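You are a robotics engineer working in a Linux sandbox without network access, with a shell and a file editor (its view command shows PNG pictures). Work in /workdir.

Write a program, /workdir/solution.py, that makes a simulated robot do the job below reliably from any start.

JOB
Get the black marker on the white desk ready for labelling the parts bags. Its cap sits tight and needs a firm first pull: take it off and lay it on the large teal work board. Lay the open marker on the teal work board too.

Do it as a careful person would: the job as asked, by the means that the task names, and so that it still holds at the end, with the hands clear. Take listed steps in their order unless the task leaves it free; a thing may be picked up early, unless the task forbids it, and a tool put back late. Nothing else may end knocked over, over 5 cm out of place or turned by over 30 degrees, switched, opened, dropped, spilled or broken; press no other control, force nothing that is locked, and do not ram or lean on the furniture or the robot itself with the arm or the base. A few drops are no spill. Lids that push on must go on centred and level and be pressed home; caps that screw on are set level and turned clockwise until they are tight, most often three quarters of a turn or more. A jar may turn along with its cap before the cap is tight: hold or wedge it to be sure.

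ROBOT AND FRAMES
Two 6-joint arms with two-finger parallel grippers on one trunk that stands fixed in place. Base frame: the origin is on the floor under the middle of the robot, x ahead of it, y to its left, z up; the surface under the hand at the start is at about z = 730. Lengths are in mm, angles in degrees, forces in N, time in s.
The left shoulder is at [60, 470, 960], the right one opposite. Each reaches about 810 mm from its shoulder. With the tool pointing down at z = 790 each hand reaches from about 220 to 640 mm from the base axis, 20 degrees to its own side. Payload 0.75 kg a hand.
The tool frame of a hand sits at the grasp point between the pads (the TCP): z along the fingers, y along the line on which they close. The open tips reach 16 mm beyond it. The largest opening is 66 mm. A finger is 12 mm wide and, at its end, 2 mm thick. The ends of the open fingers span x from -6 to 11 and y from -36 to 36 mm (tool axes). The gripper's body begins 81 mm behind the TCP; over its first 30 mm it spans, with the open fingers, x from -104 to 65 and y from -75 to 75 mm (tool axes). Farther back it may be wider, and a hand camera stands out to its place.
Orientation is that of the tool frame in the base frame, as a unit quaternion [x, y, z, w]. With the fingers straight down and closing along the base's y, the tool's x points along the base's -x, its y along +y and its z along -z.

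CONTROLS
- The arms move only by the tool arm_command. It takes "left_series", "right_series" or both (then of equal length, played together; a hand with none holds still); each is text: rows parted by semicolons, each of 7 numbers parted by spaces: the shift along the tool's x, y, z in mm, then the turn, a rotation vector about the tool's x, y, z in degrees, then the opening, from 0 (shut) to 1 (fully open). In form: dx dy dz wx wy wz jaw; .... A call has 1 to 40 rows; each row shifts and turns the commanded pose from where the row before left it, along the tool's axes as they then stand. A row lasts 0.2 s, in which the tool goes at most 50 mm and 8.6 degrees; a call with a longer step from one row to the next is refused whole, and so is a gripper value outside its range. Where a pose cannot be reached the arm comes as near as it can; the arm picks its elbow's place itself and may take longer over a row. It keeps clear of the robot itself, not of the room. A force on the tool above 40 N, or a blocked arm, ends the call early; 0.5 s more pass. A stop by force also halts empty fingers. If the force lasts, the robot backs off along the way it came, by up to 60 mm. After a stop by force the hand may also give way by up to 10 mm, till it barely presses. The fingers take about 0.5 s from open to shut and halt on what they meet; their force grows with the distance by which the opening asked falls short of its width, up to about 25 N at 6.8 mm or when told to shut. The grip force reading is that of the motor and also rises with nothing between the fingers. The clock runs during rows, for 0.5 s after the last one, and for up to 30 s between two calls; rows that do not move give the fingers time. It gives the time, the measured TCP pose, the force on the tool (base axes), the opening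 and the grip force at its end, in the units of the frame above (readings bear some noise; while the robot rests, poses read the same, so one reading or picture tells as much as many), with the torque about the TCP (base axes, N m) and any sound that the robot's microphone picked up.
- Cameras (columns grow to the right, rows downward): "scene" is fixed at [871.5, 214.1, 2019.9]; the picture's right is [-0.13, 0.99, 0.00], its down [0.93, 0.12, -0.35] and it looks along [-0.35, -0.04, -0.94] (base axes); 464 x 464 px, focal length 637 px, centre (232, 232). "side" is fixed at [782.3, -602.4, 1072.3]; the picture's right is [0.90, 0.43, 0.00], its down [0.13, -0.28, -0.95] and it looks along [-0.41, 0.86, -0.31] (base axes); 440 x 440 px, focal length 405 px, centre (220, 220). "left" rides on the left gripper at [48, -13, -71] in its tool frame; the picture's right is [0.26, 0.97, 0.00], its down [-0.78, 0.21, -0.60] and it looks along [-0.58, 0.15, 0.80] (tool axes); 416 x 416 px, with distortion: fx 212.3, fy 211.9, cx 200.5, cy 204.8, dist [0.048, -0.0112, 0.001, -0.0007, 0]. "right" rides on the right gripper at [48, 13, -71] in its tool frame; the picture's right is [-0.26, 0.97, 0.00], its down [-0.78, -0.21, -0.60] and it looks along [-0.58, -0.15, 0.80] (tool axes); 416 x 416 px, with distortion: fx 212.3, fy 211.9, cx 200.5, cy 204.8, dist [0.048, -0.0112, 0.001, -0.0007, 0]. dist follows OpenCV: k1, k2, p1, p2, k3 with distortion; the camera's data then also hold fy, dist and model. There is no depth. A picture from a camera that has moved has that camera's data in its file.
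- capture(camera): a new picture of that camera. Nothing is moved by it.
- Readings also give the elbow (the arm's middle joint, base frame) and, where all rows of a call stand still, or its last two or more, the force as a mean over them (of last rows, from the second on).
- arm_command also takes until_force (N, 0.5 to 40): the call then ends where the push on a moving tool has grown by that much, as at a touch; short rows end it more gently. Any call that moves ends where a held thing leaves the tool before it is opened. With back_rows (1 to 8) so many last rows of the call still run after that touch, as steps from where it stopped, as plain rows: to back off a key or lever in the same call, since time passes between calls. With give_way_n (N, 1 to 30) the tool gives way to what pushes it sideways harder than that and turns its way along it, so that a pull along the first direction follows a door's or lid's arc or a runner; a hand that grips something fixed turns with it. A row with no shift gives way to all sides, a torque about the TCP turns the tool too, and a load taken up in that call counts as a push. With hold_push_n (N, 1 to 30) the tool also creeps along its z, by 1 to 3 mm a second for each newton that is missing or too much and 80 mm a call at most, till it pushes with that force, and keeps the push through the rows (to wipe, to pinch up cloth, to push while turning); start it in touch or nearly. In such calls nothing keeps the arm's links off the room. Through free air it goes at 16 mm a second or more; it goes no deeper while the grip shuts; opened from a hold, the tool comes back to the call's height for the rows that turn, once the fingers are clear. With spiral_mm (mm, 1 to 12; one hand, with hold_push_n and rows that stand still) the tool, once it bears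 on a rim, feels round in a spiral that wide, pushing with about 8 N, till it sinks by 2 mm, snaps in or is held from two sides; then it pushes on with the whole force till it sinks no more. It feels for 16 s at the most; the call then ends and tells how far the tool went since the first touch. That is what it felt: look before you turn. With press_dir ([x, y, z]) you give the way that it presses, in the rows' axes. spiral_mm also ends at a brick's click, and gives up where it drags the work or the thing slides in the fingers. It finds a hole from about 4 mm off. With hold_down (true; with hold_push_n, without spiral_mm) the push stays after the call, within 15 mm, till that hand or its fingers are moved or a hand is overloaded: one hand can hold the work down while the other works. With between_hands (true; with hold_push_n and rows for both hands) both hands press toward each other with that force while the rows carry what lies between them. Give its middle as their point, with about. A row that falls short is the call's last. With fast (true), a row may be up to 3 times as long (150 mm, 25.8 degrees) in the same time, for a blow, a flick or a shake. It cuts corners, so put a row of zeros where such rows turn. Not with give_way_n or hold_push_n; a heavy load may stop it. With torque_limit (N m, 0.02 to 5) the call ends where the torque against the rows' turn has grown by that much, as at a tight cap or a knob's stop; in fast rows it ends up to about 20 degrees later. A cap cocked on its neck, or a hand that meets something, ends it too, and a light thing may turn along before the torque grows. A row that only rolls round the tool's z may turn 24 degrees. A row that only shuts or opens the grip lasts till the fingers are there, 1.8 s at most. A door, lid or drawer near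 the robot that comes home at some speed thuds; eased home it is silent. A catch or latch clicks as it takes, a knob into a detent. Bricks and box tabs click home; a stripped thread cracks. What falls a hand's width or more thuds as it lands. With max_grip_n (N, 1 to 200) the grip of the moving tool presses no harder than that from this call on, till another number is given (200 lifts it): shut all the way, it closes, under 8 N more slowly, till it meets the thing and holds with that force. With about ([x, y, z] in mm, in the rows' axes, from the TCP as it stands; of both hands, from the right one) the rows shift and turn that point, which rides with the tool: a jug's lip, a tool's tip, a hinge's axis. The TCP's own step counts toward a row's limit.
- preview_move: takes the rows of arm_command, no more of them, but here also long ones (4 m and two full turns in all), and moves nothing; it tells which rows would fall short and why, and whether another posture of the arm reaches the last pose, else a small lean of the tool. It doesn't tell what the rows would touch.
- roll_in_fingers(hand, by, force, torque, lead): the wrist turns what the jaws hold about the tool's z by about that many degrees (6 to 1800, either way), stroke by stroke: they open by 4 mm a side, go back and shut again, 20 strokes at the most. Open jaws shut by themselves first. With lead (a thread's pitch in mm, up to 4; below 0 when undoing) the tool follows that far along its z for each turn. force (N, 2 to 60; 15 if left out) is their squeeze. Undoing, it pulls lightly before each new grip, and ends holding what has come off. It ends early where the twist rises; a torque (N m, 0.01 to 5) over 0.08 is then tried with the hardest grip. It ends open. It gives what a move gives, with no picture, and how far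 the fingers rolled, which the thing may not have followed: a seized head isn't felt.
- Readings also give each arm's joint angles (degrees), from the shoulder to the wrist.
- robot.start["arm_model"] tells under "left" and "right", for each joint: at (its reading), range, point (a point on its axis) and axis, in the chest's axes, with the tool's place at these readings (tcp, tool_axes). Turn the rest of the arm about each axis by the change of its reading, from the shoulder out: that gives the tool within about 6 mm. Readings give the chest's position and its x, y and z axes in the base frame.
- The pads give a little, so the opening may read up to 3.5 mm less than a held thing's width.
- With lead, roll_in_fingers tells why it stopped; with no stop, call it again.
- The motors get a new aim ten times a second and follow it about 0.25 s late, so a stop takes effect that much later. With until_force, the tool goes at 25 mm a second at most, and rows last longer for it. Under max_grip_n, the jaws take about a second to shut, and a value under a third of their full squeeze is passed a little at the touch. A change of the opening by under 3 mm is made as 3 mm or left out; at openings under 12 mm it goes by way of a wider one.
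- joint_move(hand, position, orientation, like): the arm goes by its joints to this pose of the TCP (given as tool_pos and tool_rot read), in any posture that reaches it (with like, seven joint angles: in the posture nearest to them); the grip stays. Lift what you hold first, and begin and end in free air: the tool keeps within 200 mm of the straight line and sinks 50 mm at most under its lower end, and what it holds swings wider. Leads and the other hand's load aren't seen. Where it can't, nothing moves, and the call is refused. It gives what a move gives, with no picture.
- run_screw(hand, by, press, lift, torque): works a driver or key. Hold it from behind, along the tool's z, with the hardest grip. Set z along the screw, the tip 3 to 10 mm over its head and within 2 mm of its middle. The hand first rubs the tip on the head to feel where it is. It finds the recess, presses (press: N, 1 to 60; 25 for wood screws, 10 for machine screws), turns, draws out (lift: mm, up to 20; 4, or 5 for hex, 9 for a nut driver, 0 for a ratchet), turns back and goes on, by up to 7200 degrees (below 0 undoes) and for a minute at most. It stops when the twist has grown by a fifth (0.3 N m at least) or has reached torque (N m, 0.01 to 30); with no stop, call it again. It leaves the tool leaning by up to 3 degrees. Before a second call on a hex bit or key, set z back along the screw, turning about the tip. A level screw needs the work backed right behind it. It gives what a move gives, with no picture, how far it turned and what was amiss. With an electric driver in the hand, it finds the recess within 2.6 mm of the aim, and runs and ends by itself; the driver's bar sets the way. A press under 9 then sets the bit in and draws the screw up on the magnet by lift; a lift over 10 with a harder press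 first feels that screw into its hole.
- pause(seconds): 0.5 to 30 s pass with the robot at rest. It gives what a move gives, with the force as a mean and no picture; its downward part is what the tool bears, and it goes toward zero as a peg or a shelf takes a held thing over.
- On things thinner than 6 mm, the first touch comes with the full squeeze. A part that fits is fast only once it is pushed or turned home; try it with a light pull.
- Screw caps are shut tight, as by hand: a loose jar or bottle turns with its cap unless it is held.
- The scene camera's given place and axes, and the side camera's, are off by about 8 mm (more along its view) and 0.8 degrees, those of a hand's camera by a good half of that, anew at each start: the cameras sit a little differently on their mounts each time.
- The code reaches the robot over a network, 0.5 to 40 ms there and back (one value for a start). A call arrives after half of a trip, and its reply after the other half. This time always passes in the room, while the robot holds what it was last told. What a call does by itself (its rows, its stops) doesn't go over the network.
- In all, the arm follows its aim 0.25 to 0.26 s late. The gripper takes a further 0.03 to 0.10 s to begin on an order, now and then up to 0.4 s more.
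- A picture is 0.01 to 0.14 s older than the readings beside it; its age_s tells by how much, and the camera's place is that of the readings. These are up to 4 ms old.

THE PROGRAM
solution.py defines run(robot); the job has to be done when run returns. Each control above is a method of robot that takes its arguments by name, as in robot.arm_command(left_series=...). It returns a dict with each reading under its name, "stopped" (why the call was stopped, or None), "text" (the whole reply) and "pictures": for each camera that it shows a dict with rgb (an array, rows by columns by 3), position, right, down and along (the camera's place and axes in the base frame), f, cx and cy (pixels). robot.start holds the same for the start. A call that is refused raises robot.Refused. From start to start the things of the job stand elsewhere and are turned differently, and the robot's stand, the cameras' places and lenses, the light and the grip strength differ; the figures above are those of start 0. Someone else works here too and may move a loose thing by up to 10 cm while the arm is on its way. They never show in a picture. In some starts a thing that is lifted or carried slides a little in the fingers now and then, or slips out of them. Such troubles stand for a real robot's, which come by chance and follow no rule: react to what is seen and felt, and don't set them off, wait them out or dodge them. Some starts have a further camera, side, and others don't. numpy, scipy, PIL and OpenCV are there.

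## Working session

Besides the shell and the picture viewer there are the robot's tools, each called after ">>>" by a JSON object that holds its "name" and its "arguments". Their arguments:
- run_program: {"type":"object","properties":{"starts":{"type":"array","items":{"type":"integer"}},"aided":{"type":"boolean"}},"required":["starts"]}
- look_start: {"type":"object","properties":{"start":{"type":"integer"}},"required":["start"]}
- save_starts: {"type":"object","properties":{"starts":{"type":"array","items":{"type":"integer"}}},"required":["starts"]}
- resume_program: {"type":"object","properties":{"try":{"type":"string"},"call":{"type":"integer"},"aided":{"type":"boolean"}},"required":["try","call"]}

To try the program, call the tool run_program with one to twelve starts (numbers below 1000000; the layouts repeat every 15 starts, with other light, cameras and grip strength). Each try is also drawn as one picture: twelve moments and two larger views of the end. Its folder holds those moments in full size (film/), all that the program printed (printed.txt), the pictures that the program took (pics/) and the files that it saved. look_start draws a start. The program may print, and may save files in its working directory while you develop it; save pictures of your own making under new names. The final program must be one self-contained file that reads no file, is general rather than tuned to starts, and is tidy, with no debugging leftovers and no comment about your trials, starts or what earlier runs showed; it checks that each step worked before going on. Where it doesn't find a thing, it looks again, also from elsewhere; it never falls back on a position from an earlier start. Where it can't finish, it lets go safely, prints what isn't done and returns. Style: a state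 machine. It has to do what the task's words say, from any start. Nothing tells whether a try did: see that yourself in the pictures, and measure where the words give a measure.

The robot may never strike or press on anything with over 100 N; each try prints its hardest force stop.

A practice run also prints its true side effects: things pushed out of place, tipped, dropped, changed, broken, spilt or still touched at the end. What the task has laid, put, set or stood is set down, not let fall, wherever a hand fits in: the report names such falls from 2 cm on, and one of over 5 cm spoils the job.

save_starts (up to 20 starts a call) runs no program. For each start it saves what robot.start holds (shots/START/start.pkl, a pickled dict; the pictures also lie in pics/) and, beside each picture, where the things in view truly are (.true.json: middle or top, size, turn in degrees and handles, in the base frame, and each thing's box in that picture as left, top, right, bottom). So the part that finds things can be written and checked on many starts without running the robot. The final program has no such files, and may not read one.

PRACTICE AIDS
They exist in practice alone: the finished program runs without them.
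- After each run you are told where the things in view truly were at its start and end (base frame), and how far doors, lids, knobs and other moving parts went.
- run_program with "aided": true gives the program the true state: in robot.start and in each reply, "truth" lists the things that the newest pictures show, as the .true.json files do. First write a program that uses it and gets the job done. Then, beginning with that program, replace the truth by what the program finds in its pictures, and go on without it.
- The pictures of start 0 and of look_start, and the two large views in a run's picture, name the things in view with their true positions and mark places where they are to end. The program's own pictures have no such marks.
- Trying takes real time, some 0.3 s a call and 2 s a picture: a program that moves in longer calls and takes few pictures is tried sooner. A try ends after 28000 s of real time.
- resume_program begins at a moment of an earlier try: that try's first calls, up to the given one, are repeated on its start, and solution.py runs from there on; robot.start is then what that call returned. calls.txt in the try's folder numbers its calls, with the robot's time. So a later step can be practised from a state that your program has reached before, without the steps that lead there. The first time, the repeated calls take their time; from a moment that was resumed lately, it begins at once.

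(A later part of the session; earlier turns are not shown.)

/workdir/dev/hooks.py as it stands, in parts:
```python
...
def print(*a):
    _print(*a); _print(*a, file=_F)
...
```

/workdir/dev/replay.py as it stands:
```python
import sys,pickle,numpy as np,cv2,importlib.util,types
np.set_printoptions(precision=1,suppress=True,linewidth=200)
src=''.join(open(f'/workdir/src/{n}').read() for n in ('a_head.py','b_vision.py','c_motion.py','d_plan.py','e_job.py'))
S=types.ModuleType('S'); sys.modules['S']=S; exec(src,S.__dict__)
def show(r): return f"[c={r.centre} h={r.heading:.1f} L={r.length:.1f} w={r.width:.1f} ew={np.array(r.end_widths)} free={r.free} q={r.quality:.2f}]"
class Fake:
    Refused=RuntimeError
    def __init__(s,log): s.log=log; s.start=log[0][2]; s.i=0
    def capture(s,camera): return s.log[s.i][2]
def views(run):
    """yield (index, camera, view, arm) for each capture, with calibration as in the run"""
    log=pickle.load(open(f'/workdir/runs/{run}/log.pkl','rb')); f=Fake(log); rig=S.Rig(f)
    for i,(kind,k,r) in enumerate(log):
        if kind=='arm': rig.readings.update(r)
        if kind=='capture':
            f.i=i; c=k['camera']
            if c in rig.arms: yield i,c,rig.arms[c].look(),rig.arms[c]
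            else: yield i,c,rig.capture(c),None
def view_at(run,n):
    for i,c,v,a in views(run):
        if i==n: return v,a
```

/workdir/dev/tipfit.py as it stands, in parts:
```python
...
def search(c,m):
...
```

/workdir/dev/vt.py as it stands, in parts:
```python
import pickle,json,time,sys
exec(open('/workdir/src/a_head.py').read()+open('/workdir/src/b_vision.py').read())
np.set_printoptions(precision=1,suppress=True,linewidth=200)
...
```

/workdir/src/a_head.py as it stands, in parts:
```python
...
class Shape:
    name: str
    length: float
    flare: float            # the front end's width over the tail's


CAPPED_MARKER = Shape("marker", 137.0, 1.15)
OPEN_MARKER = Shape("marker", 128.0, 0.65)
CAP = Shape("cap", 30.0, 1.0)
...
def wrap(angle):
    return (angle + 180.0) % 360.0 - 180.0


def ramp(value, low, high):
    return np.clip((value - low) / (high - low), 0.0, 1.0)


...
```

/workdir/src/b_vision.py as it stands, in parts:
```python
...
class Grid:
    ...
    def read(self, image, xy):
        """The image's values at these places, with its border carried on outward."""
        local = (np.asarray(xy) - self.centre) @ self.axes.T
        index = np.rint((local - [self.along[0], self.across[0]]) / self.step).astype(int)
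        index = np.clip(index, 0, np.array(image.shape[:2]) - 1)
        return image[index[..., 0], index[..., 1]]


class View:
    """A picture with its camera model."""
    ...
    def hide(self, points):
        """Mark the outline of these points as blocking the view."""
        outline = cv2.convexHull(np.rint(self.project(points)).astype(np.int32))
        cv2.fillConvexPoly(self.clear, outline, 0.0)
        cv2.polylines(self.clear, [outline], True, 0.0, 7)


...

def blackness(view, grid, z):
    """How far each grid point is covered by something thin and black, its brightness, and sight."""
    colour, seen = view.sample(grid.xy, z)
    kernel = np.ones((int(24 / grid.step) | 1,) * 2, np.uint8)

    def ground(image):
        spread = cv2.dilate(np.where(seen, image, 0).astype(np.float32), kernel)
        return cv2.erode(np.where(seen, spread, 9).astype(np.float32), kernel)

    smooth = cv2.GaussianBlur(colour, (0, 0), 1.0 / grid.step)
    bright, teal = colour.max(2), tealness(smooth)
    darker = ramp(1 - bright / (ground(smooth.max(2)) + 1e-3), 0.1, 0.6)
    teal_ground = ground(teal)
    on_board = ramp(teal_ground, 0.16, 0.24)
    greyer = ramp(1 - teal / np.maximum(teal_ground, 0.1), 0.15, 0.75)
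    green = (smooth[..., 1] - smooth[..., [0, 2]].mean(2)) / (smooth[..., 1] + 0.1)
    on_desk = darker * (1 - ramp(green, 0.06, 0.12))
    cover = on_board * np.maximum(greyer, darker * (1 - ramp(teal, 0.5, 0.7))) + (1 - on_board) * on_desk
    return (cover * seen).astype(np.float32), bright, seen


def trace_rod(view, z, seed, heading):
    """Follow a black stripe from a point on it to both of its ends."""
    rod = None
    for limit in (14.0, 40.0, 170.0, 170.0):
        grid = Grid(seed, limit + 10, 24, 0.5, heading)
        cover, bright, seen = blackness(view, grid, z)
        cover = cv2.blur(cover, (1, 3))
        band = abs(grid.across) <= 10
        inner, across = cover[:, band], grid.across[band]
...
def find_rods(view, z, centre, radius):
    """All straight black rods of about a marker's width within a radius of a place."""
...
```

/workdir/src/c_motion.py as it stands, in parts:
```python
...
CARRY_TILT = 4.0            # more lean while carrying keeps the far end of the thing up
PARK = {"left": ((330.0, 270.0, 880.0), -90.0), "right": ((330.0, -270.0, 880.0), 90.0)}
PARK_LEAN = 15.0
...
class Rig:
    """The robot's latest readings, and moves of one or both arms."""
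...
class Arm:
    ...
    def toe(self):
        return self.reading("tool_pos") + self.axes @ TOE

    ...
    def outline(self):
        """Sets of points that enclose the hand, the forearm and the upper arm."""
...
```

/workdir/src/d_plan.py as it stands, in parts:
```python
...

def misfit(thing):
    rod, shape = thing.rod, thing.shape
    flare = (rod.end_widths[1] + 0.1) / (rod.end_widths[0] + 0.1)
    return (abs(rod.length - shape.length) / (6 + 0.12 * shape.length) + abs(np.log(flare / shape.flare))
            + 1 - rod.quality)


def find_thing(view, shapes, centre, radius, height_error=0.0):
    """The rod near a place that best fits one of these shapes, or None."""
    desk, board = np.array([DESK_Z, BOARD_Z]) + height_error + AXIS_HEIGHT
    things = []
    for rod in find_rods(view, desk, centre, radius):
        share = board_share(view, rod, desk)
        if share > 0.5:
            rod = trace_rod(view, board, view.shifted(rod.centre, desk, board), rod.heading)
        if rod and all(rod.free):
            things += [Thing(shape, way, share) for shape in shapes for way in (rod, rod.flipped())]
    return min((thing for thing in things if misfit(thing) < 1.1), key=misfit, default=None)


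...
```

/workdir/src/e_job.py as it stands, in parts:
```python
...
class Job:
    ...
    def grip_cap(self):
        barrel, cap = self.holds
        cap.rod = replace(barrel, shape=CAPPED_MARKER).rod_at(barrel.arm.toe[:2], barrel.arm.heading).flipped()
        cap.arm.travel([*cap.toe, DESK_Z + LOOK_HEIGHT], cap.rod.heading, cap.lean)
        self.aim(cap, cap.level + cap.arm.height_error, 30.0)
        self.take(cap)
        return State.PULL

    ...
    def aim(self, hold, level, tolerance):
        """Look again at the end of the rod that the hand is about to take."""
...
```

View /tmp/a.png

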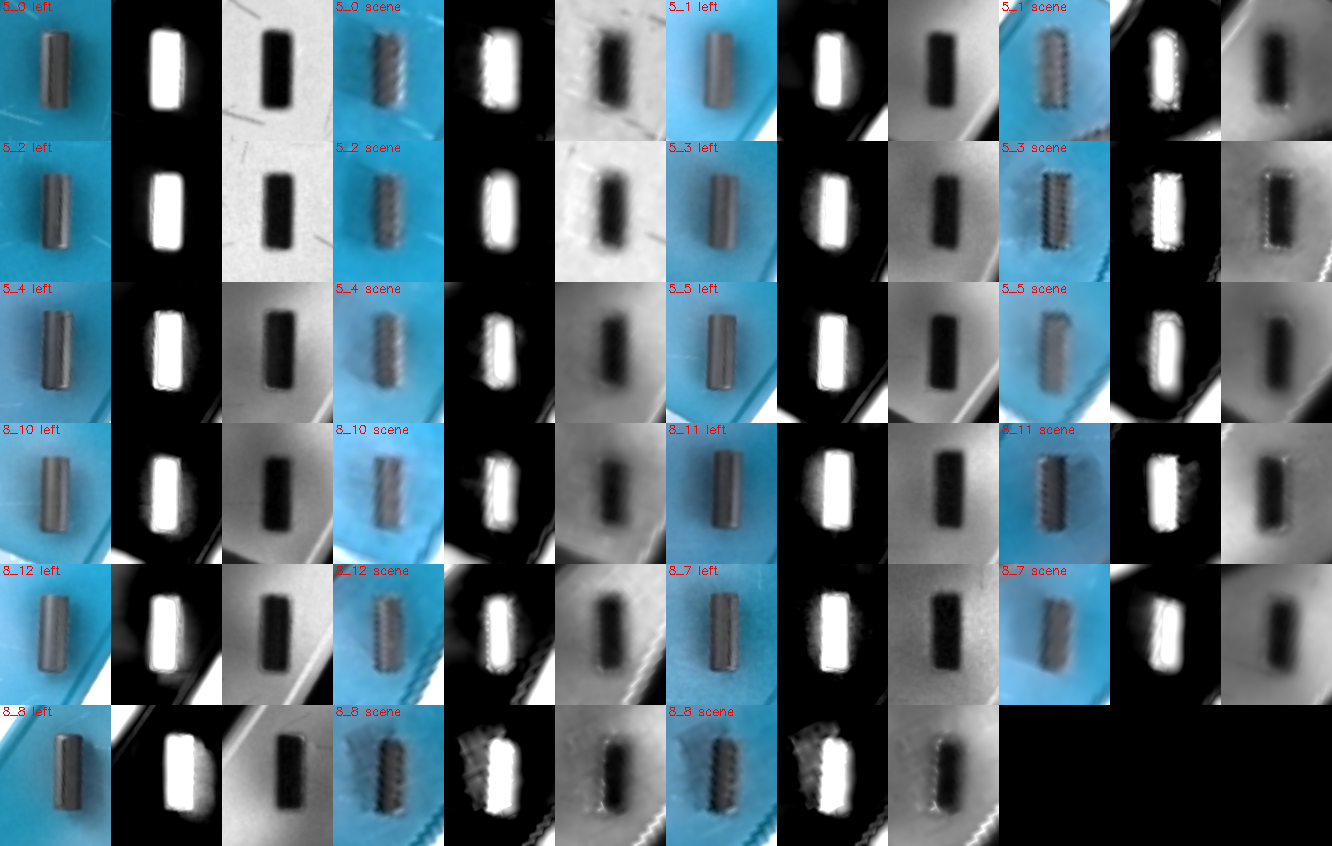

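```bash
cd /workdir && cat > dev/regress.py <<'EOF'
import sys; sys.path.insert(0,'/workdir/dev')
from replay import *
items=pickle.load(open('/tmp/items.pkl','rb'))
for run,i,c,d,he,name,L,xy,h,share in items:
    if len(sys.argv)>1 and share<0.5: continue
    v=S.View.__new__(S.View); v.__dict__.update(d)
    shapes=(S.CAP,) if name=='cap' else (S.CAPPED_MARKER,S.OPEN_MARKER)
    t=S.find_thing(v,shapes,xy,70.,he)
    print(run,i,c,name,L,'->',t and f"{t.shape.length} {show(t.rod)} dh={S.wrap(t.rod.heading-h):.0f} share={t.board_share:.2f} misfit={S.misfit(t):.2f}")
EOF
python3 dev/regress.py b | cut -c1-190 > /tmp/before.txt
python3 - <<'EOF'
p='/workdir/src/b_vision.py'; s=open(p).read()
s=s.replace("greyer = ramp(1 - teal / np.maximum(teal_ground, 0.1), 0.15, 0.75)","greyer = ramp(1 - teal / np.maximum(teal_ground, 0.1), 0.15, 0.65)")
s=s.replace("cover = on_board * np.maximum(greyer, darker * (1 - ramp(teal, 0.5, 0.7))) + (1 - on_board) * on_desk","cover = on_board * greyer + (1 - on_board) * on_desk")
open(p,'w').write(s)
EOF
python3 dev/regress.py b | cut -c1-190 > /tmp/after.txt; paste -d'\n' /tmp/before.txt /tmp/after.txt | sed 's/free=(True, True)//' | cut -c5-
```

```text
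start0 113 left cap 30.0 -> 30.0 [c=[482.4  76.6] h=118.2 L=31.0 w=13.5 ew=[13.7 13.7]  q=1.00] dh=-180 share=1.00 misfit=0.11
start0 113 left cap 30.0 -> 30.0 [c=[481.9  76.3] h=117.9 L=32.0 w=12.8 ew=[12.8 12.9]  q=0.97] dh=180 share=1.00 misfit=0.24
start0 151 right marker 128.0 -> 128.0 [c=[545.8  56.8] h=54.0 L=125.0 w=12.4 ew=[11.5  9.9]  q=0.98] dh=0 share=1.00 misfit=0.44
start0 151 right marker 128.0 -> 128.0 [c=[545.   57.3] h=54.3 L=125.0 w=11.4 ew=[10.8  8.6]  q=0.97] dh=0 share=1.00 misfit=0.38
start0 153 scene marker 128.0 -> 128.0 [c=[539.7  39.4] h=51.7 L=125.0 w=12.8 ew=[12.5  9.3]  q=0.98] dh=-0 share=1.00 misfit=0.30
start0 153 scene marker 128.0 -> 128.0 [c=[539.3  40. ] h=51.9 L=126.0 w=12.3 ew=[12.2  8.5]  q=0.97] dh=0 share=1.00 misfit=0.20
start0 153 scene cap 30.0 -> 30.0 [c=[482.2  55.5] h=121.3 L=30.0 w=14.3 ew=[14.4 14.4]  q=1.00] dh=-0 share=1.00 misfit=0.00
start0 153 scene cap 30.0 -> 30.0 [c=[481.3  55. ] h=-59.2 L=31.0 w=13.2 ew=[13.4 13.2]  q=0.98] dh=180 share=1.00 misfit=0.13
start1 85 left cap 30.0 -> 30.0 [c=[491.3  92. ] h=123.8 L=29.0 w=12.5 ew=[12.6 12.7]  q=1.00] dh=0 share=1.00 misfit=0.12
start1 85 left cap 30.0 -> 30.0 [c=[492.1  92.7] h=123.7 L=29.0 w=10.7 ew=[10.8 11.1]  q=0.98] dh=-0 share=1.00 misfit=0.14
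start1 108 scene marker 128.0 -> 128.0 [c=[490.3  64.4] h=55.6 L=134.0 w=9.1 ew=[9.  6.1]  q=0.88] dh=-0 share=0.88 misfit=0.44
start1 108 scene marker 128.0 -> 128.0 [c=[491.4  65.8] h=55.6 L=119.0 w=9.2 ew=[9.7 6.8]  q=0.94] dh=0 share=0.91 misfit=0.57
start1 108 scene cap 30.0 -> 30.0 [c=[481.2 111.3] h=122.4 L=30.5 w=10.4 ew=[10.4 10.6]  q=0.98] dh=-180 share=1.00 misfit=0.08
start1 108 scene cap 30.0 -> 30.0 [c=[480.7 112.2] h=122.7 L=28.5 w=10.9 ew=[11.  11.1]  q=0.95] dh=-180 share=1.00 misfit=0.22
start2 89 left cap 30.0 -> 30.0 [c=[483.5  80.2] h=116.7 L=30.5 w=13.0 ew=[13.1 13.1]  q=1.00] dh=0 share=1.00 misfit=0.06
start2 89 left cap 30.0 -> 30.0 [c=[483.  80.] h=-63.9 L=31.0 w=12.2 ew=[12.3 12.3]  q=0.97] dh=180 share=1.00 misfit=0.14
start2 120 right marker 128.0 -> 128.0 [c=[534.1  53.5] h=51.0 L=127.0 w=12.9 ew=[12.1  9.9]  q=0.96] dh=-0 share=1.00 misfit=0.31
start2 120 right marker 128.0 -> 128.0 [c=[532.6  53.3] h=51.4 L=126.0 w=11.4 ew=[11.1  8.7]  q=0.97] dh=0 share=1.00 misfit=0.32
start2 122 scene marker 128.0 -> 128.0 [c=[547.8  54.6] h=49.9 L=123.0 w=11.7 ew=[10.8  9.1]  q=0.98] dh=-0 share=1.00 misfit=0.52
start2 122 scene marker 128.0 -> 128.0 [c=[547.8  55. ] h=49.9 L=124.0 w=12.2 ew=[10.8  9.5]  q=0.98] dh=-0 share=1.00 misfit=0.51
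start2 122 scene cap 30.0 -> 30.0 [c=[503.3  86.9] h=118.9 L=29.5 w=12.6 ew=[12.9 12.8]  q=0.98] dh=-0 share=1.00 misfit=0.07
start2 122 scene cap 30.0 -> 30.0 [c=[502.7  86.5] h=118.1 L=30.5 w=12.1 ew=[12.1 12.2]  q=0.95] dh=-1 share=1.00 misfit=0.11
start3 115 left cap 30.0 -> 30.0 [c=[535.5  39.2] h=117.4 L=29.0 w=12.8 ew=[13.1 13.2]  q=0.98] dh=0 share=1.00 misfit=0.13
start3 115 left cap 30.0 -> 30.0 [c=[534.7  38.8] h=117.4 L=29.0 w=10.9 ew=[11.1 11. ]  q=0.97] dh=-0 share=1.00 misfit=0.14
start3 145 right marker 128.0 -> 128.0 [c=[557.4  -8.5] h=68.5 L=122.0 w=11.5 ew=[12.2  8.8]  q=0.97] dh=0 share=1.00 misfit=0.42
start3 145 right marker 128.0 -> 128.0 [c=[556.1  -9.3] h=68.3 L=120.0 w=9.9 ew=[9.9 6.7]  q=0.95] dh=-0 share=1.00 misfit=0.46
start3 147 scene marker 128.0 -> 128.0 [c=[570.5  -1.8] h=70.6 L=124.0 w=10.8 ew=[11.2  7.5]  q=0.97] dh=0 share=1.00 misfit=0.25
start3 147 scene marker 128.0 -> 128.0 [c=[569.7  -2.8] h=70.5 L=122.0 w=9.9 ew=[9.9 7. ]  q=0.96] dh=-0 share=1.00 misfit=0.41
start3 147 scene cap 30.0 -> 30.0 [c=[543.7  51.6] h=116.3 L=30.0 w=12.1 ew=[12.2 12. ]  q=0.98] dh=-0 share=1.00 misfit=0.03
start3 147 scene cap 30.0 -> 30.0 [c=[543.1  50.7] h=-59.6 L=28.0 w=10.9 ew=[10.9 11.2]  q=0.96] dh=-176 share=1.00 misfit=0.27
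start4 84 left cap 30.0 -> 30.0 [c=[545.8  77.9] h=122.8 L=31.0 w=12.9 ew=[13.1 13.1]  q=1.00] dh=-0 share=1.00 misfit=0.10
start4 84 left cap 30.0 -> 30.0 [c=[545.9  77.9] h=122.6 L=31.0 w=11.6 ew=[11.7 11.9]  q=0.97] dh=-0 share=1.00 misfit=0.15
start4 124 right marker 128.0 -> 128.0 [c=[575.4  52.4] h=61.1 L=129.0 w=11.4 ew=[11.4  8.4]  q=0.97] dh=0 share=1.00 misfit=0.21
start4 124 right marker 128.0 -> 128.0 [c=[574.7  51.7] h=61.4 L=127.0 w=10.2 ew=[10.1  7.3]  q=0.97] dh=0 share=1.00 misfit=0.19
start4 126 scene marker 128.0 -> 128.0 [c=[566.7  31.8] h=60.0 L=121.0 w=9.6 ew=[9.4 6.9]  q=0.95] dh=0 share=1.00 misfit=0.50
start4 126 scene marker 128.0 -> 128.0 [c=[565.5  30.2] h=60.3 L=117.5 w=9.7 ew=[9.3 6.8]  q=0.91] dh=0 share=1.00 misfit=0.70
start4 126 scene cap 30.0 -> 30.0 [c=[533.8  58.4] h=117.8 L=28.0 w=11.5 ew=[11.4 11.6]  q=0.96] dh=0 share=1.00 misfit=0.26
start4 126 scene cap 30.0 -> 30.0 [c=[532.9  58.2] h=117.6 L=27.0 w=10.0 ew=[10.4 10.5]  q=0.95] dh=-0 share=1.00 misfit=0.38
start5 114 left cap 30.0 -> 30.0 [c=[487.1 146.6] h=-55.9 L=30.0 w=12.5 ew=[12.9 12.7]  q=1.00] dh=180 share=1.00 misfit=0.01
start5 114 left cap 30.0 -> 30.0 [c=[487.3 147. ] h=124.8 L=30.5 w=11.2 ew=[11.4 11.2]  q=0.98] dh=1 share=1.00 misfit=0.08
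start5 146 right marker 128.0 -> 128.0 [c=[533.2  94.3] h=62.1 L=133.5 w=11.8 ew=[11.7  7.7]  q=0.96] dh=0 share=1.00 misfit=0.32
start5 146 right marker 128.0 -> 128.0 [c=[532.2  93.1] h=62.2 L=129.0 w=10.3 ew=[10.1  7.6]  q=0.98] dh=0 share=1.00 misfit=0.22
start5 148 scene marker 128.0 -> 128.0 [c=[511.5  65.4] h=59.8 L=125.0 w=10.1 ew=[10.3  7.3]  q=0.98] dh=0 share=1.00 misfit=0.25
start5 148 scene marker 128.0 -> 128.0 [c=[510.   64.1] h=60.3 L=120.0 w=9.6 ew=[9. 7.]  q=0.93] dh=0 share=1.00 misfit=0.62
start5 148 scene cap 30.0 -> 30.0 [c=[475.6 125.7] h=126.3 L=31.0 w=10.7 ew=[11.2 11.3]  q=0.97] dh=-0 share=1.00 misfit=0.14
start5 148 scene cap 30.0 -> 30.0 [c=[474.5 126. ] h=126.7 L=29.5 w=10.5 ew=[10.7 10.6]  q=0.97] dh=0 share=1.00 misfit=0.10
start10 90 left cap 30.0 -> 30.0 [c=[490.7 148.8] h=120.5 L=30.0 w=12.7 ew=[12.8 13.1]  q=1.00] dh=0 share=1.00 misfit=0.02
start10 90 left cap 30.0 -> 30.0 [c=[491.2 148.5] h=120.1 L=30.0 w=11.3 ew=[11.5 11.4]  q=0.98] dh=-0 share=1.00 misfit=0.03
start10 123 right marker 128.0 -> 128.0 [c=[525.8  97.8] h=60.9 L=127.5 w=11.4 ew=[11.5  7.5]  q=0.95] dh=-0 share=1.00 misfit=0.08
start10 123 right marker 128.0 -> 128.0 [c=[525.   96.5] h=60.8 L=124.0 w=10.1 ew=[10.1  7.9]  q=0.98] dh=-0 share=1.00 misfit=0.40
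start10 125 scene marker 128.0 -> 128.0 [c=[542.6  92.5] h=59.0 L=122.0 w=8.3 ew=[8.3 6.2]  q=0.91] dh=0 share=1.00 misfit=0.52
start10 125 scene marker 128.0 -> 128.0 [c=[542.   91.7] h=58.8 L=116.5 w=8.1 ew=[8.2 6.3]  q=0.93] dh=-0 share=1.00 misfit=0.78
start10 125 scene cap 30.0 -> 30.0 [c=[515.1 148.3] h=117.2 L=27.5 w=11.0 ew=[11.2 11.1]  q=0.98] dh=-0 share=1.00 misfit=0.29
start10 125 scene cap 30.0 -> 30.0 [c=[514.8 147.3] h=119.2 L=27.0 w=10.6 ew=[11.1 11. ]  q=0.96] dh=2 share=1.00 misfit=0.36
start11 93 left cap 30.0 -> 30.0 [c=[501.7  82.8] h=-56.6 L=31.0 w=13.8 ew=[13.7 13.9]  q=0.98] dh=180 share=1.00 misfit=0.13
start11 93 left cap 30.0 -> 30.0 [c=[500.8  81.9] h=123.3 L=30.0 w=11.0 ew=[11.  11.2]  q=0.97] dh=-0 share=1.00 misfit=0.05
start11 131 right marker 128.0 -> 128.0 [c=[525.8  44.9] h=65.8 L=122.5 w=12.8 ew=[13.1  9.7]  q=0.96] dh=-0 share=1.00 misfit=0.43
start11 131 right marker 128.0 -> 128.0 [c=[523.2  43.8] h=65.8 L=119.0 w=9.7 ew=[9.7 6.9]  q=0.95] dh=0 share=1.00 misfit=0.57
start11 133 scene marker 128.0 -> 128.0 [c=[528.1  30.6] h=64.6 L=128.0 w=10.5 ew=[10.8  8.6]  q=0.96] dh=-0 share=1.00 misfit=0.25
start11 133 scene marker 128.0 -> 128.0 [c=[526.3  28.8] h=65.3 L=122.0 w=9.6 ew=[9.4 6.4]  q=0.92] dh=1 share=1.00 misfit=0.41
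start11 133 scene cap 30.0 -> 30.0 [c=[500.9  67.4] h=-60.8 L=30.0 w=12.0 ew=[12.4 11.9]  q=0.98] dh=0 share=1.00 misfit=0.05
start11 133 scene cap 30.0 -> 30.0 [c=[499.6  67. ] h=120.1 L=28.0 w=10.1 ew=[10.3 10.4]  q=0.93] dh=-179 share=1.00 misfit=0.29
start12 115 left cap 30.0 -> 30.0 [c=[484.3  76.4] h=-59.8 L=31.0 w=13.1 ew=[13.4 13. ]  q=0.98] dh=180 share=1.00 misfit=0.15
start12 115 left cap 30.0 -> 30.0 [c=[485.4  77. ] h=119.2 L=30.5 w=11.4 ew=[11.4 11.7]  q=0.97] dh=-1 share=1.00 misfit=0.10
start12 153 right marker 128.0 -> 128.0 [c=[510.4  47.9] h=63.5 L=129.0 w=12.4 ew=[12.   8.2]  q=0.96] dh=-0 share=1.00 misfit=0.15
start12 153 right marker 128.0 -> 128.0 [c=[511.   46.2] h=63.5 L=125.0 w=10.0 ew=[10.   7.2]  q=0.97] dh=0 share=1.00 misfit=0.28
start12 155 scene marker 128.0 -> 128.0 [c=[523.5  47.5] h=68.8 L=124.0 w=10.6 ew=[10.1  7.7]  q=0.96] dh=-0 share=1.00 misfit=0.39
start12 155 scene marker 128.0 -> 128.0 [c=[523.6  46. ] h=68.3 L=120.0 w=9.3 ew=[9.3 6.9]  q=0.94] dh=-0 share=1.00 misfit=0.57
start12 155 scene cap 30.0 -> 30.0 [c=[497.7  80.9] h=115.1 L=30.0 w=11.4 ew=[11.4 11.3]  q=0.97] dh=-0 share=1.00 misfit=0.04
start12 155 scene cap 30.0 -> 30.0 [c=[498.4  80.7] h=115.7 L=29.0 w=10.5 ew=[10.5 10.7]  q=0.97] dh=1 share=1.00 misfit=0.16
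start7 89 left cap 30.0 -> 30.0 [c=[555.5  73.7] h=122.9 L=31.0 w=13.0 ew=[13.4 13.3]  q=1.00] dh=-0 share=1.00 misfit=0.11
start7 89 left cap 30.0 -> 30.0 [c=[555.2  73.3] h=123.1 L=30.5 w=11.1 ew=[11.1 11.2]  q=0.98] dh=0 share=1.00 misfit=0.08
start7 125 right marker 128.0 -> 137.0 [c=[582.1  59.8] h=-118.0 L=141.0 w=12.6 ew=[ 8.5 12.6]  q=0.96] dh=-180 share=1.00 misfit=0.46
start7 125 right marker 128.0 -> 137.0 [c=[580.4  58.6] h=-117.9 L=137.0 w=10.9 ew=[ 7.5 10.7]  q=0.98] dh=-180 share=1.00 misfit=0.23
start7 127 scene marker 128.0 -> 128.0 [c=[569.2  37.4] h=64.3 L=122.0 w=10.0 ew=[9.9 6.8]  q=0.96] dh=-0 share=1.00 misfit=0.37
start7 127 scene marker 128.0 -> 128.0 [c=[567.4  35.6] h=64.2 L=116.5 w=9.6 ew=[9.  6.9]  q=0.91] dh=-0 share=1.00 misfit=0.78
start7 127 scene cap 30.0 -> 30.0 [c=[543.9  67.9] h=129.0 L=28.0 w=11.9 ew=[12.1 12. ]  q=0.98] dh=-0 share=1.00 misfit=0.23
start7 127 scene cap 30.0 -> 30.0 [c=[542.5  67.4] h=127.0 L=27.5 w=10.2 ew=[10.3 10.3]  q=0.95] dh=-2 share=1.00 misfit=0.32
start8 98 left cap 30.0 -> None
start8 98 left cap 30.0 -> 30.0 [c=[491.4 138.9] h=123.8 L=30.0 w=11.4 ew=[11.5 11.5]  q=0.98] dh=-178 share=1.00 misfit=0.02
start8 119 scene cap 30.0 -> 30.0 [c=[489.7 176.8] h=127.8 L=31.0 w=13.2 ew=[13.5 13.3]  q=0.78] dh=0 share=1.00 misfit=0.34
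start8 119 scene cap 30.0 -> 30.0 [c=[487.4 176.6] h=130.0 L=28.0 w=10.4 ew=[10.9 10.5]  q=0.95] dh=2 share=1.00 misfit=0.29
start8 179 right marker 128.0 -> 128.0 [c=[522.4  89.5] h=59.1 L=123.0 w=14.6 ew=[14.8 10.9]  q=0.82] dh=0 share=1.00 misfit=0.54
start8 179 right marker 128.0 -> 128.0 [c=[519.1  89.4] h=59.1 L=119.5 w=10.1 ew=[10.1  7.4]  q=0.97] dh=0 share=1.00 misfit=0.55
start8 181 scene marker 128.0 -> None
start8 181 scene marker 128.0 -> 128.0 [c=[518.7 124.7] h=58.9 L=121.0 w=10.3 ew=[10.5  8.3]  q=0.95] dh=-1 share=1.00 misfit=0.57
start8 181 scene cap 30.0 -> 30.0 [c=[489.6 176.7] h=128.1 L=30.5 w=13.2 ew=[13.5 13.2]  q=0.76] dh=0 share=1.00 misfit=0.32
start8 181 scene cap 30.0 -> 30.0 [c=[487.5 176.4] h=129.8 L=29.0 w=10.8 ew=[10.9 10.5]  q=0.92] dh=2 share=1.00 misfit=0.23
```

```bash
cd /workdir && python3 - <<'EOF'
p='/workdir/src/d_plan.py'; s=open(p).read()
old=s[s.index("def misfit(thing):"):s.index("def find_thing(")]
new='''def misfit(thing):
    rod, shape = thing.rod, thing.shape
    flares = np.maximum(rod.end_widths, 0.1) / rod.width / [1.0, shape.flare]
    return abs(rod.length - shape.length) / (6 + 0.14 * shape.length) + abs(np.log(flares)).sum() + 1 - rod.quality


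'''
s=s.replace(old,new); open(p,'w').write(s)
p='/workdir/src/a_head.py'; s=open(p).read()
s=s.replace("""flare: float            # the front end's width over the tail's""","""flare: float            # the front end's width over the middle's""")
s=s.replace('OPEN_MARKER = Shape("marker", 128.0, 0.65)','OPEN_MARKER = Shape("marker", 125.0, 0.72)')
open(p,'w').write(s)
p='/workdir/src/b_vision.py'; s=open(p).read()
print(s[s.index('def blackness'):s.index('def trace_rod')])
EOF
python3 dev/regress.py | sed 's/free=(True, True)//; s/\[c=\[[^]]*\]//' | cut -c5-150 | grep marker
```

```text
def blackness(view, grid, z):
    """How far each grid point is covered by something thin and black, its brightness, and sight."""
    colour, seen = view.sample(grid.xy, z)
    kernel = np.ones((int(24 / grid.step) | 1,) * 2, np.uint8)

    def ground(image):
        spread = cv2.dilate(np.where(seen, image, 0).astype(np.float32), kernel)
        return cv2.erode(np.where(seen, spread, 9).astype(np.float32), kernel)

    smooth = cv2.GaussianBlur(colour, (0, 0), 1.0 / grid.step)
    bright, teal = colour.max(2), tealness(smooth)
    darker = ramp(1 - bright / (ground(smooth.max(2)) + 1e-3), 0.1, 0.6)
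    teal_ground = ground(teal)
    on_board = ramp(teal_ground, 0.16, 0.24)
    greyer = ramp(1 - teal / np.maximum(teal_ground, 0.1), 0.15, 0.65)
    green = (smooth[..., 1] - smooth[..., [0, 2]].mean(2)) / (smooth[..., 1] + 0.1)
    on_desk = darker * (1 - ramp(green, 0.06, 0.12))
    cover = on_board * greyer + (1 - on_board) * on_desk
    return (cover * seen).astype(np.float32), bright, seen



start0 3 scene marker 137.0 -> 137.0  h=89.3 L=137.5 w=9.6 ew=[ 9.1 11.5]  q=0.99] dh=0 share=0.00 misfit=0.11
start0 5 right marker 137.0 -> 137.0  h=92.2 L=136.0 w=9.9 ew=[ 9.6 11.1]  q=0.99] dh=-0 share=0.00 misfit=0.10
start0 151 right marker 128.0 -> 125.0  h=54.3 L=125.0 w=11.4 ew=[10.8  8.6]  q=0.97] dh=0 share=1.00 misfit=0.13
start0 153 scene marker 128.0 -> 125.0  h=51.9 L=126.0 w=12.3 ew=[12.2  8.5]  q=0.97] dh=0 share=1.00 misfit=0.11
start1 3 scene marker 137.0 -> 137.0  h=89.3 L=138.5 w=10.3 ew=[10.3 12.3]  q=0.99] dh=-0 share=0.00 misfit=0.11
start1 5 right marker 137.0 -> 137.0  h=85.6 L=145.5 w=10.4 ew=[10.3 11.9]  q=1.00] dh=-0 share=0.00 misfit=0.35
start1 108 scene marker 128.0 -> 125.0  h=55.6 L=119.0 w=9.2 ew=[9.7 6.8]  q=0.94] dh=0 share=0.91 misfit=0.40
start2 3 scene marker 137.0 -> 137.0  h=89.2 L=136.0 w=9.1 ew=[ 9.  10.3]  q=1.00] dh=-0 share=0.00 misfit=0.08
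start2 5 right marker 137.0 -> 137.0  h=90.7 L=137.0 w=9.9 ew=[ 9.5 11.2]  q=0.99] dh=0 share=0.00 misfit=0.07
start2 120 right marker 128.0 -> 125.0  h=51.4 L=126.0 w=11.4 ew=[11.1  8.7]  q=0.97] dh=0 share=1.00 misfit=0.16
start2 122 scene marker 128.0 -> 125.0  h=49.9 L=124.0 w=12.2 ew=[10.8  9.5]  q=0.98] dh=-0 share=1.00 misfit=0.26
start3 3 scene marker 137.0 -> 137.0  h=89.6 L=139.0 w=10.0 ew=[ 9.7 11.3]  q=0.98] dh=0 share=0.00 misfit=0.14
start3 5 right marker 137.0 -> 137.0  h=87.7 L=138.0 w=9.8 ew=[ 9.5 11.2]  q=0.99] dh=0 share=0.00 misfit=0.07
start3 145 right marker 128.0 -> 125.0  h=68.3 L=120.0 w=9.9 ew=[9.9 6.7]  q=0.95] dh=-0 share=1.00 misfit=0.33
start3 147 scene marker 128.0 -> 125.0  h=70.5 L=122.0 w=9.9 ew=[9.9 7. ]  q=0.96] dh=-0 share=1.00 misfit=0.19
start4 3 scene marker 137.0 -> 137.0  h=89.7 L=136.5 w=8.9 ew=[ 8.8 10.5]  q=0.99] dh=-0 share=0.00 misfit=0.06
start4 5 right marker 137.0 -> 137.0  h=89.8 L=152.5 w=10.3 ew=[ 9.8 12.1]  q=1.00] dh=0 share=0.00 misfit=0.69
start4 124 right marker 128.0 -> 125.0  h=61.4 L=127.0 w=10.2 ew=[10.1  7.3]  q=0.97] dh=0 share=1.00 misfit=0.13
start4 126 scene marker 128.0 -> 125.0  h=60.3 L=117.5 w=9.7 ew=[9.3 6.8]  q=0.91] dh=0 share=1.00 misfit=0.48
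start5 3 scene marker 137.0 -> 137.0  h=89.0 L=139.0 w=9.8 ew=[ 9.8 11.8]  q=0.99] dh=-0 share=0.00 misfit=0.14
start5 5 right marker 137.0 -> 137.0  h=90.4 L=143.0 w=10.2 ew=[10.2 11.7]  q=0.99] dh=-0 share=0.00 misfit=0.25
start5 146 right marker 128.0 -> 125.0  h=62.2 L=129.0 w=10.3 ew=[10.1  7.6]  q=0.98] dh=0 share=1.00 misfit=0.24
start5 148 scene marker 128.0 -> 125.0  h=60.3 L=120.0 w=9.6 ew=[9. 7.]  q=0.93] dh=0 share=1.00 misfit=0.35
start0 3 scene marker 137.0 -> 137.0  h=89.3 L=137.5 w=9.6 ew=[ 9.1 11.5]  q=0.99] dh=0 share=0.00 misfit=0.11
start0 5 right marker 137.0 -> 137.0  h=92.2 L=136.0 w=9.8 ew=[ 9.4 11.1]  q=0.99] dh=-0 share=0.00 misfit=0.11
start0 3 scene marker 137.0 -> 137.0  h=89.3 L=137.5 w=9.6 ew=[ 9.1 11.5]  q=0.99] dh=0 share=0.00 misfit=0.11
start0 5 right marker 137.0 -> 137.0  h=92.2 L=136.0 w=9.8 ew=[ 9.5 11.1]  q=0.99] dh=-0 share=0.00 misfit=0.10
start10 3 scene marker 137.0 -> 137.0  h=88.6 L=135.0 w=9.1 ew=[ 9.1 11.1]  q=0.97] dh=-0 share=0.00 misfit=0.17
start10 5 right marker 137.0 -> 137.0  h=90.5 L=139.5 w=10.0 ew=[ 9.8 11.4]  q=0.99] dh=-0 share=0.00 misfit=0.12
start10 123 right marker 128.0 -> 125.0  h=60.8 L=124.0 w=10.1 ew=[10.1  7.9]  q=0.98] dh=-0 share=1.00 misfit=0.15
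start10 125 scene marker 128.0 -> 125.0  h=58.8 L=116.5 w=8.1 ew=[8.2 6.3]  q=0.93] dh=-0 share=1.00 misfit=0.53
start11 3 scene marker 137.0 -> 137.0  h=89.1 L=140.0 w=10.0 ew=[ 9.7 11.3]  q=0.99] dh=0 share=0.00 misfit=0.18
start11 5 right marker 137.0 -> 137.0  h=90.2 L=134.0 w=10.0 ew=[ 9.8 11.1]  q=1.00] dh=-0 share=0.00 misfit=0.18
start11 131 right marker 128.0 -> 125.0  h=65.8 L=119.0 w=9.7 ew=[9.7 6.9]  q=0.95] dh=0 share=1.00 misfit=0.32
start11 133 scene marker 128.0 -> 125.0  h=65.3 L=122.0 w=9.6 ew=[9.4 6.4]  q=0.92] dh=1 share=1.00 misfit=0.31
start12 3 scene marker 137.0 -> 137.0  h=88.5 L=138.5 w=10.0 ew=[10.  11.5]  q=0.99] dh=-0 share=0.00 misfit=0.08
start12 5 right marker 137.0 -> 137.0  h=82.9 L=141.0 w=10.1 ew=[10.1 11.5]  q=1.00] dh=-0 share=0.00 misfit=0.18
start12 153 right marker 128.0 -> 125.0  h=63.5 L=125.0 w=10.0 ew=[10.   7.2]  q=0.97] dh=0 share=1.00 misfit=0.03
start12 155 scene marker 128.0 -> 125.0  h=68.3 L=120.0 w=9.3 ew=[9.3 6.9]  q=0.94] dh=-0 share=1.00 misfit=0.30
start7 3 scene marker 137.0 -> 137.0  h=89.2 L=135.5 w=9.0 ew=[ 9.  11.7]  q=0.99] dh=0 share=0.00 misfit=0.19
start7 5 right marker 137.0 -> 137.0  h=84.6 L=151.0 w=10.5 ew=[10.1 12.2]  q=0.99] dh=0 share=0.00 misfit=0.61
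start7 125 right marker 128.0 -> 137.0  h=-117.9 L=137.0 w=10.9 ew=[ 7.5 10.7]  q=0.98] dh=-180 share=1.00 misfit=0.54
start7 127 scene marker 128.0 -> 125.0  h=64.2 L=116.5 w=9.6 ew=[9.  6.9]  q=0.91] dh=-0 share=1.00 misfit=0.52
start8 5 left marker 137.0 -> 137.0  h=88.8 L=136.5 w=9.5 ew=[ 9.2 11.6]  q=0.99] dh=0 share=0.00 misfit=0.12
start8 8 right marker 137.0 -> 137.0  h=90.7 L=134.0 w=9.7 ew=[ 9.4 10.9]  q=1.00] dh=0 share=0.00 misfit=0.18
start8 119 scene marker 128.0 -> 125.0  h=89.0 L=126.0 w=9.8 ew=[10.6  6.5]  q=0.93] dh=-0 share=0.00 misfit=0.27
start8 121 right marker 128.0 -> 125.0  h=89.8 L=123.5 w=10.0 ew=[10.3  6.8]  q=0.96] dh=-0 share=0.00 misfit=0.18
start8 179 right marker 128.0 -> 125.0  h=59.1 L=119.5 w=10.1 ew=[10.1  7.4]  q=0.97] dh=0 share=1.00 misfit=0.28
start8 181 scene marker 128.0 -> 125.0  h=58.9 L=121.0 w=10.3 ew=[10.5  8.3]  q=0.95] dh=-1 share=1.00 misfit=0.36
start9 3 scene marker 137.0 -> 137.0  h=88.0 L=138.0 w=9.8 ew=[ 9.1 11. ]  q=1.00] dh=-0 share=0.00 misfit=0.13
start9 5 right marker 137.0 -> 137.0  h=92.6 L=131.5 w=9.7 ew=[ 9.3 10.7]  q=0.99] dh=0 share=0.00 misfit=0.31
```

```bash
cd /workdir && sed -i 's/+ abs(np.log(flares)).sum() + 1 - rod.quality/+ 1.5 * abs(np.log(flares)).sum() + 1 - rod.quality/; s/misfit(thing) < 1.1/misfit(thing) < 1.25/' src/d_plan.py && head -12 runs/008_start8/trace.txt | cut -c1-200; cat > /tmp/t.py <<'EOF'
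import sys; sys.path.insert(0,'/workdir/dev')
from replay import *
log=pickle.load(open('/workdir/runs/008_start8/log.pkl','rb')); f=Fake(log); rig=S.Rig(f)
for e in log[1:3]: rig.readings.update(e[2])
f.i=3; v=rig.capture('scene')
for a in rig.arms.values():
    for p in a.outline(): v.hide(p)
for r in S.find_rods(v,735.5,np.array([480,30.]),330): print(show(r))
im=v.rgb[...,::-1]*(0.6+0.4*v.clear[...,None])
cv2.imwrite('/tmp/a.png',cv2.resize(im.astype(np.uint8),None,fx=2,fy=2,interpolation=cv2.INTER_CUBIC))
EOF
python3 /tmp/t.py
```

```text
SURVEY
    #1 l t=3.4 d=[ -42.1 -102.9  -30.6] toe=[330.5 271.8 874.9] h=-90.4 ln=14.3 rl=0.6 F=[13.9 -5.7 -1.3] w=65.9 g=0.0 
    #2 r t=6.6 d=[-139.1 -163.4 -122.1] toe=[ 328.  -267.6  877.2] h=90.6 ln=15.3 rl=-0.7 F=[13.1  6.8 -2.2] w=65.9 g=0.1 
    # 3 capture scene log 3
    > find_thing None (0.9s)
    #4 l t=10.5 d=[ 148.7 -225.4   63.6] toe=[481.8  33.4 902. ] h=-90.5 ln=35.1 rl=-1.3 F=[-17.9  13.4  -1.4] w=65.9 g=0.0 
    # 5 capture left log 5
    > camera_offset (array([-1.5,  1.8,  0.2]), 0.8871274069706417) (0.1s)
    > find_thing Shape(name='marker', length=137.0, flare=1.15) [c=[397.4  70.3] h=88.8 L=136.5 w=9.4 ew=[ 9.2 11.6] free=(True, True) q=0.99] share=0.00 misfit=0.12 (0.1s)
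    #6 l t=13.7 d=[-148.5  228.8   28.5] toe=[329.2 263.5 872.8] h=-89.5 ln=15.3 rl=1.5 F=[13.4 -7.6 -3.4] w=65.9 g=0.1 
INSPECT
    #7 r t=16.6 d=[ 69.1 289.5  13.5] toe=[398.1  23.  845.9] h=89.8 ln=34.6 rl=1.0 F=[-11.3 -13.4   3.4] w=65.9 g=0.0 
[c=[387.2 104. ] h=90.0 L=137.5 w=10.0 ew=[9.7 9.2] free=(True, False) q=0.84]
```

View /tmp/a.png

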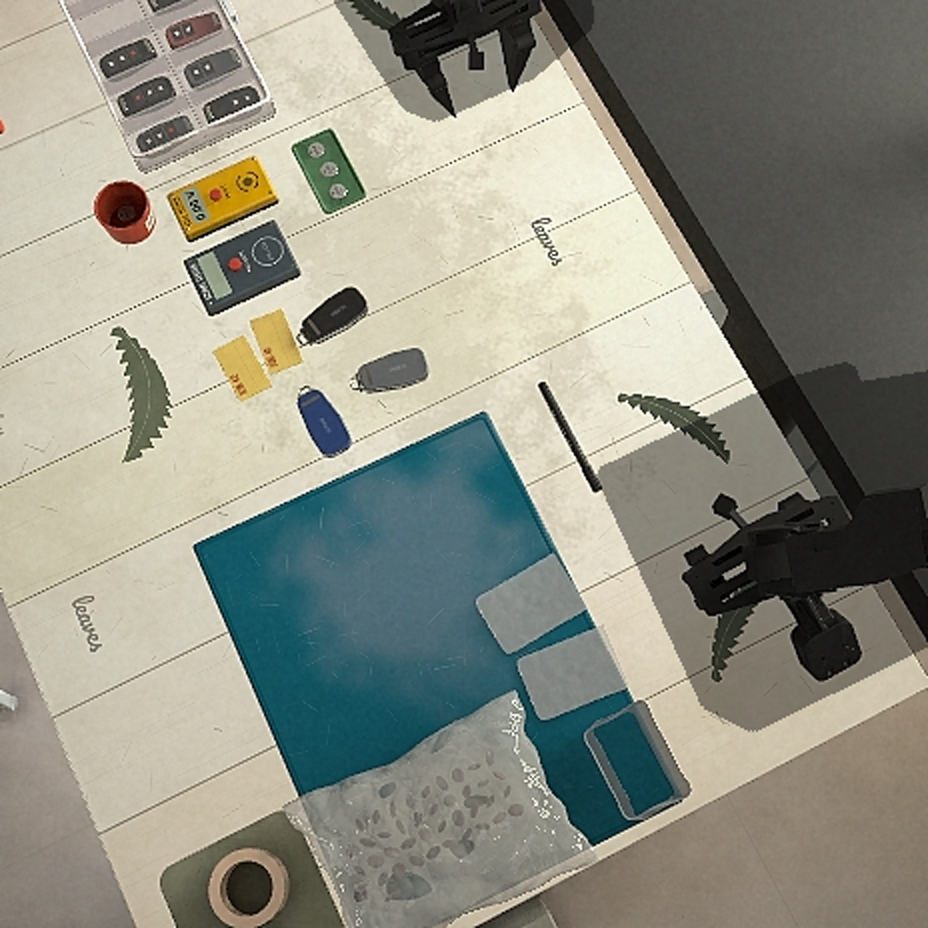

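```bash
cd /workdir && python3 - <<'EOF'
p='/workdir/src/b_vision.py'; s=open(p).read()
s=s.replace('''    """How far each grid point is covered by something thin and black, its brightness, and sight."""''','''    """How far each grid point is covered by something thin and black, its brightness, and sight.

    On the desk that is what is darker than its ground; on the board, where shadows are as dark,
    it is what is less teal."""''')
open(p,'w').write(s)
p='/workdir/src/e_job.py'; s=open(p).read()
s=s.replace("self.aim(cap, cap.level + cap.arm.height_error, 30.0)","self.aim(cap, cap.level + cap.arm.height_error, 65.0)")
open(p,'w').write(s)
p='/workdir/src/c_motion.py'; s=open(p).read()
s=s.replace("((330.0, 270.0, 880.0), -90.0), \"right\": ((330.0, -270.0, 880.0), 90.0)","((330.0, 290.0, 880.0), -90.0), \"right\": ((330.0, -290.0, 880.0), 90.0)")
open(p,'w').write(s)
EOF
./build.sh dev; cat > dev/summ.py <<'EOF'
import sys,re,glob,numpy as np
for d in sorted(glob.glob(f'/workdir/runs/{sys.argv[1]}_*')):
    L=open(d+'/trace.txt').read().split('\n'); state=None; zs={}; aims=[]; pop=None; prev={}; rest={}; top={}; F=0; odd=[]
    for l in L:
        if re.match(r'^[A-Z_]+$',l): state=l
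        m=re.search(r'#(\d+) ([lr]) t=.*toe=\[([^\]]*)\].*F=\[([^\]]*)\] w=([\d.]+) g=([\d.]+)(.*)',l)
        if m:
            h=m.group(2); toe=np.array(m.group(3).split(),float); f=np.array(m.group(4).split(),float); w=float(m.group(5)); g=float(m.group(6))
            F=max(F,np.linalg.norm(f))
            if g>15 and h not in rest: rest[h]=toe[2]
            if g>15: top[h,state]=max(top.get((h,state),-99),round(toe[2]-rest[h]))
            if 'pop' in l and h=='r': pop=prev.get(h)
            if m.group(7).strip() and 'pop' not in l: odd.append((m.group(1),m.group(7).strip()[:60]))
            prev[h]=round(abs(f[1]))
        m=re.search(r'> aim .*miss=\[([^\]]*)\]',l)
        if m: aims.append(state[5:6]+str(np.round(np.array(m.group(1).split(),float)).astype(int)).replace(' ',',').replace(',,',',').replace('[,','['))
    print(d.split('/')[-1],'Fmax',round(F),'pop',pop,'top',{k[0]+k[1][:5]:v for k,v in top.items() if k[1][:4]!='GRIP'},' '.join(aims),odd)
EOF
python3 dev/summ.py 008 | cut -c1-330
```

```text
008_start10 Fmax 28 pop 21 top {'lPULL': 17, 'rPULL': 19, 'lLAY_C': 34, 'rLAY_M': 35} B[-2,-2] B[0,0] C[0,-2] C[-5,0] C[-2,-3] []
008_start11 Fmax 24 pop 14 top {'lPULL': 17, 'rPULL': 20, 'lLAY_C': 34, 'rLAY_M': 32} B[-2,1] B[-2,1] C[5,-4] C[6,5] C[3,1] []
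008_start12 Fmax 26 pop 18 top {'lPULL': 17, 'rPULL': 19, 'lLAY_C': 34, 'rLAY_M': 33} B[6,-8] B[6,2] B[0,0] C[-15,-5] C[0,4] C[1,-1] []
008_start7 Fmax 27 pop 16 top {'lPULL': 18, 'rPULL': 17, 'lLAY_C': 44, 'rLAY_M': 34} B[-3,-8] B[4,-1] C[-10,-9] C[-1,4] C[0,0] []
008_start8 Fmax 29 pop 21 top {'lPULL': 17, 'rPULL': 22, 'lLAY_C': 34, 'rRECOV': 16, 'rMOVE_': 35} B[-2,1] B[-2,0] C[9,-7] C[-4,-1] C[-3,0] T[-3,3] T[3,2] []
008_start9 Fmax 32 pop None top {} B[-3,4] B[2,4] B[-4,3] B[-2,4] B[-4,5] B[0,3] B[-2,4] B[-1,5] B[-3,6] B[0,3] B[-3,3] B[0,5] B[-4,3] B[-2,4] B[-3,4] B[0,5] B[-5,4] B[0,4] B[-4,4] B[-1,4] B[-3,6] B[1,6] B[-1,0] []
```

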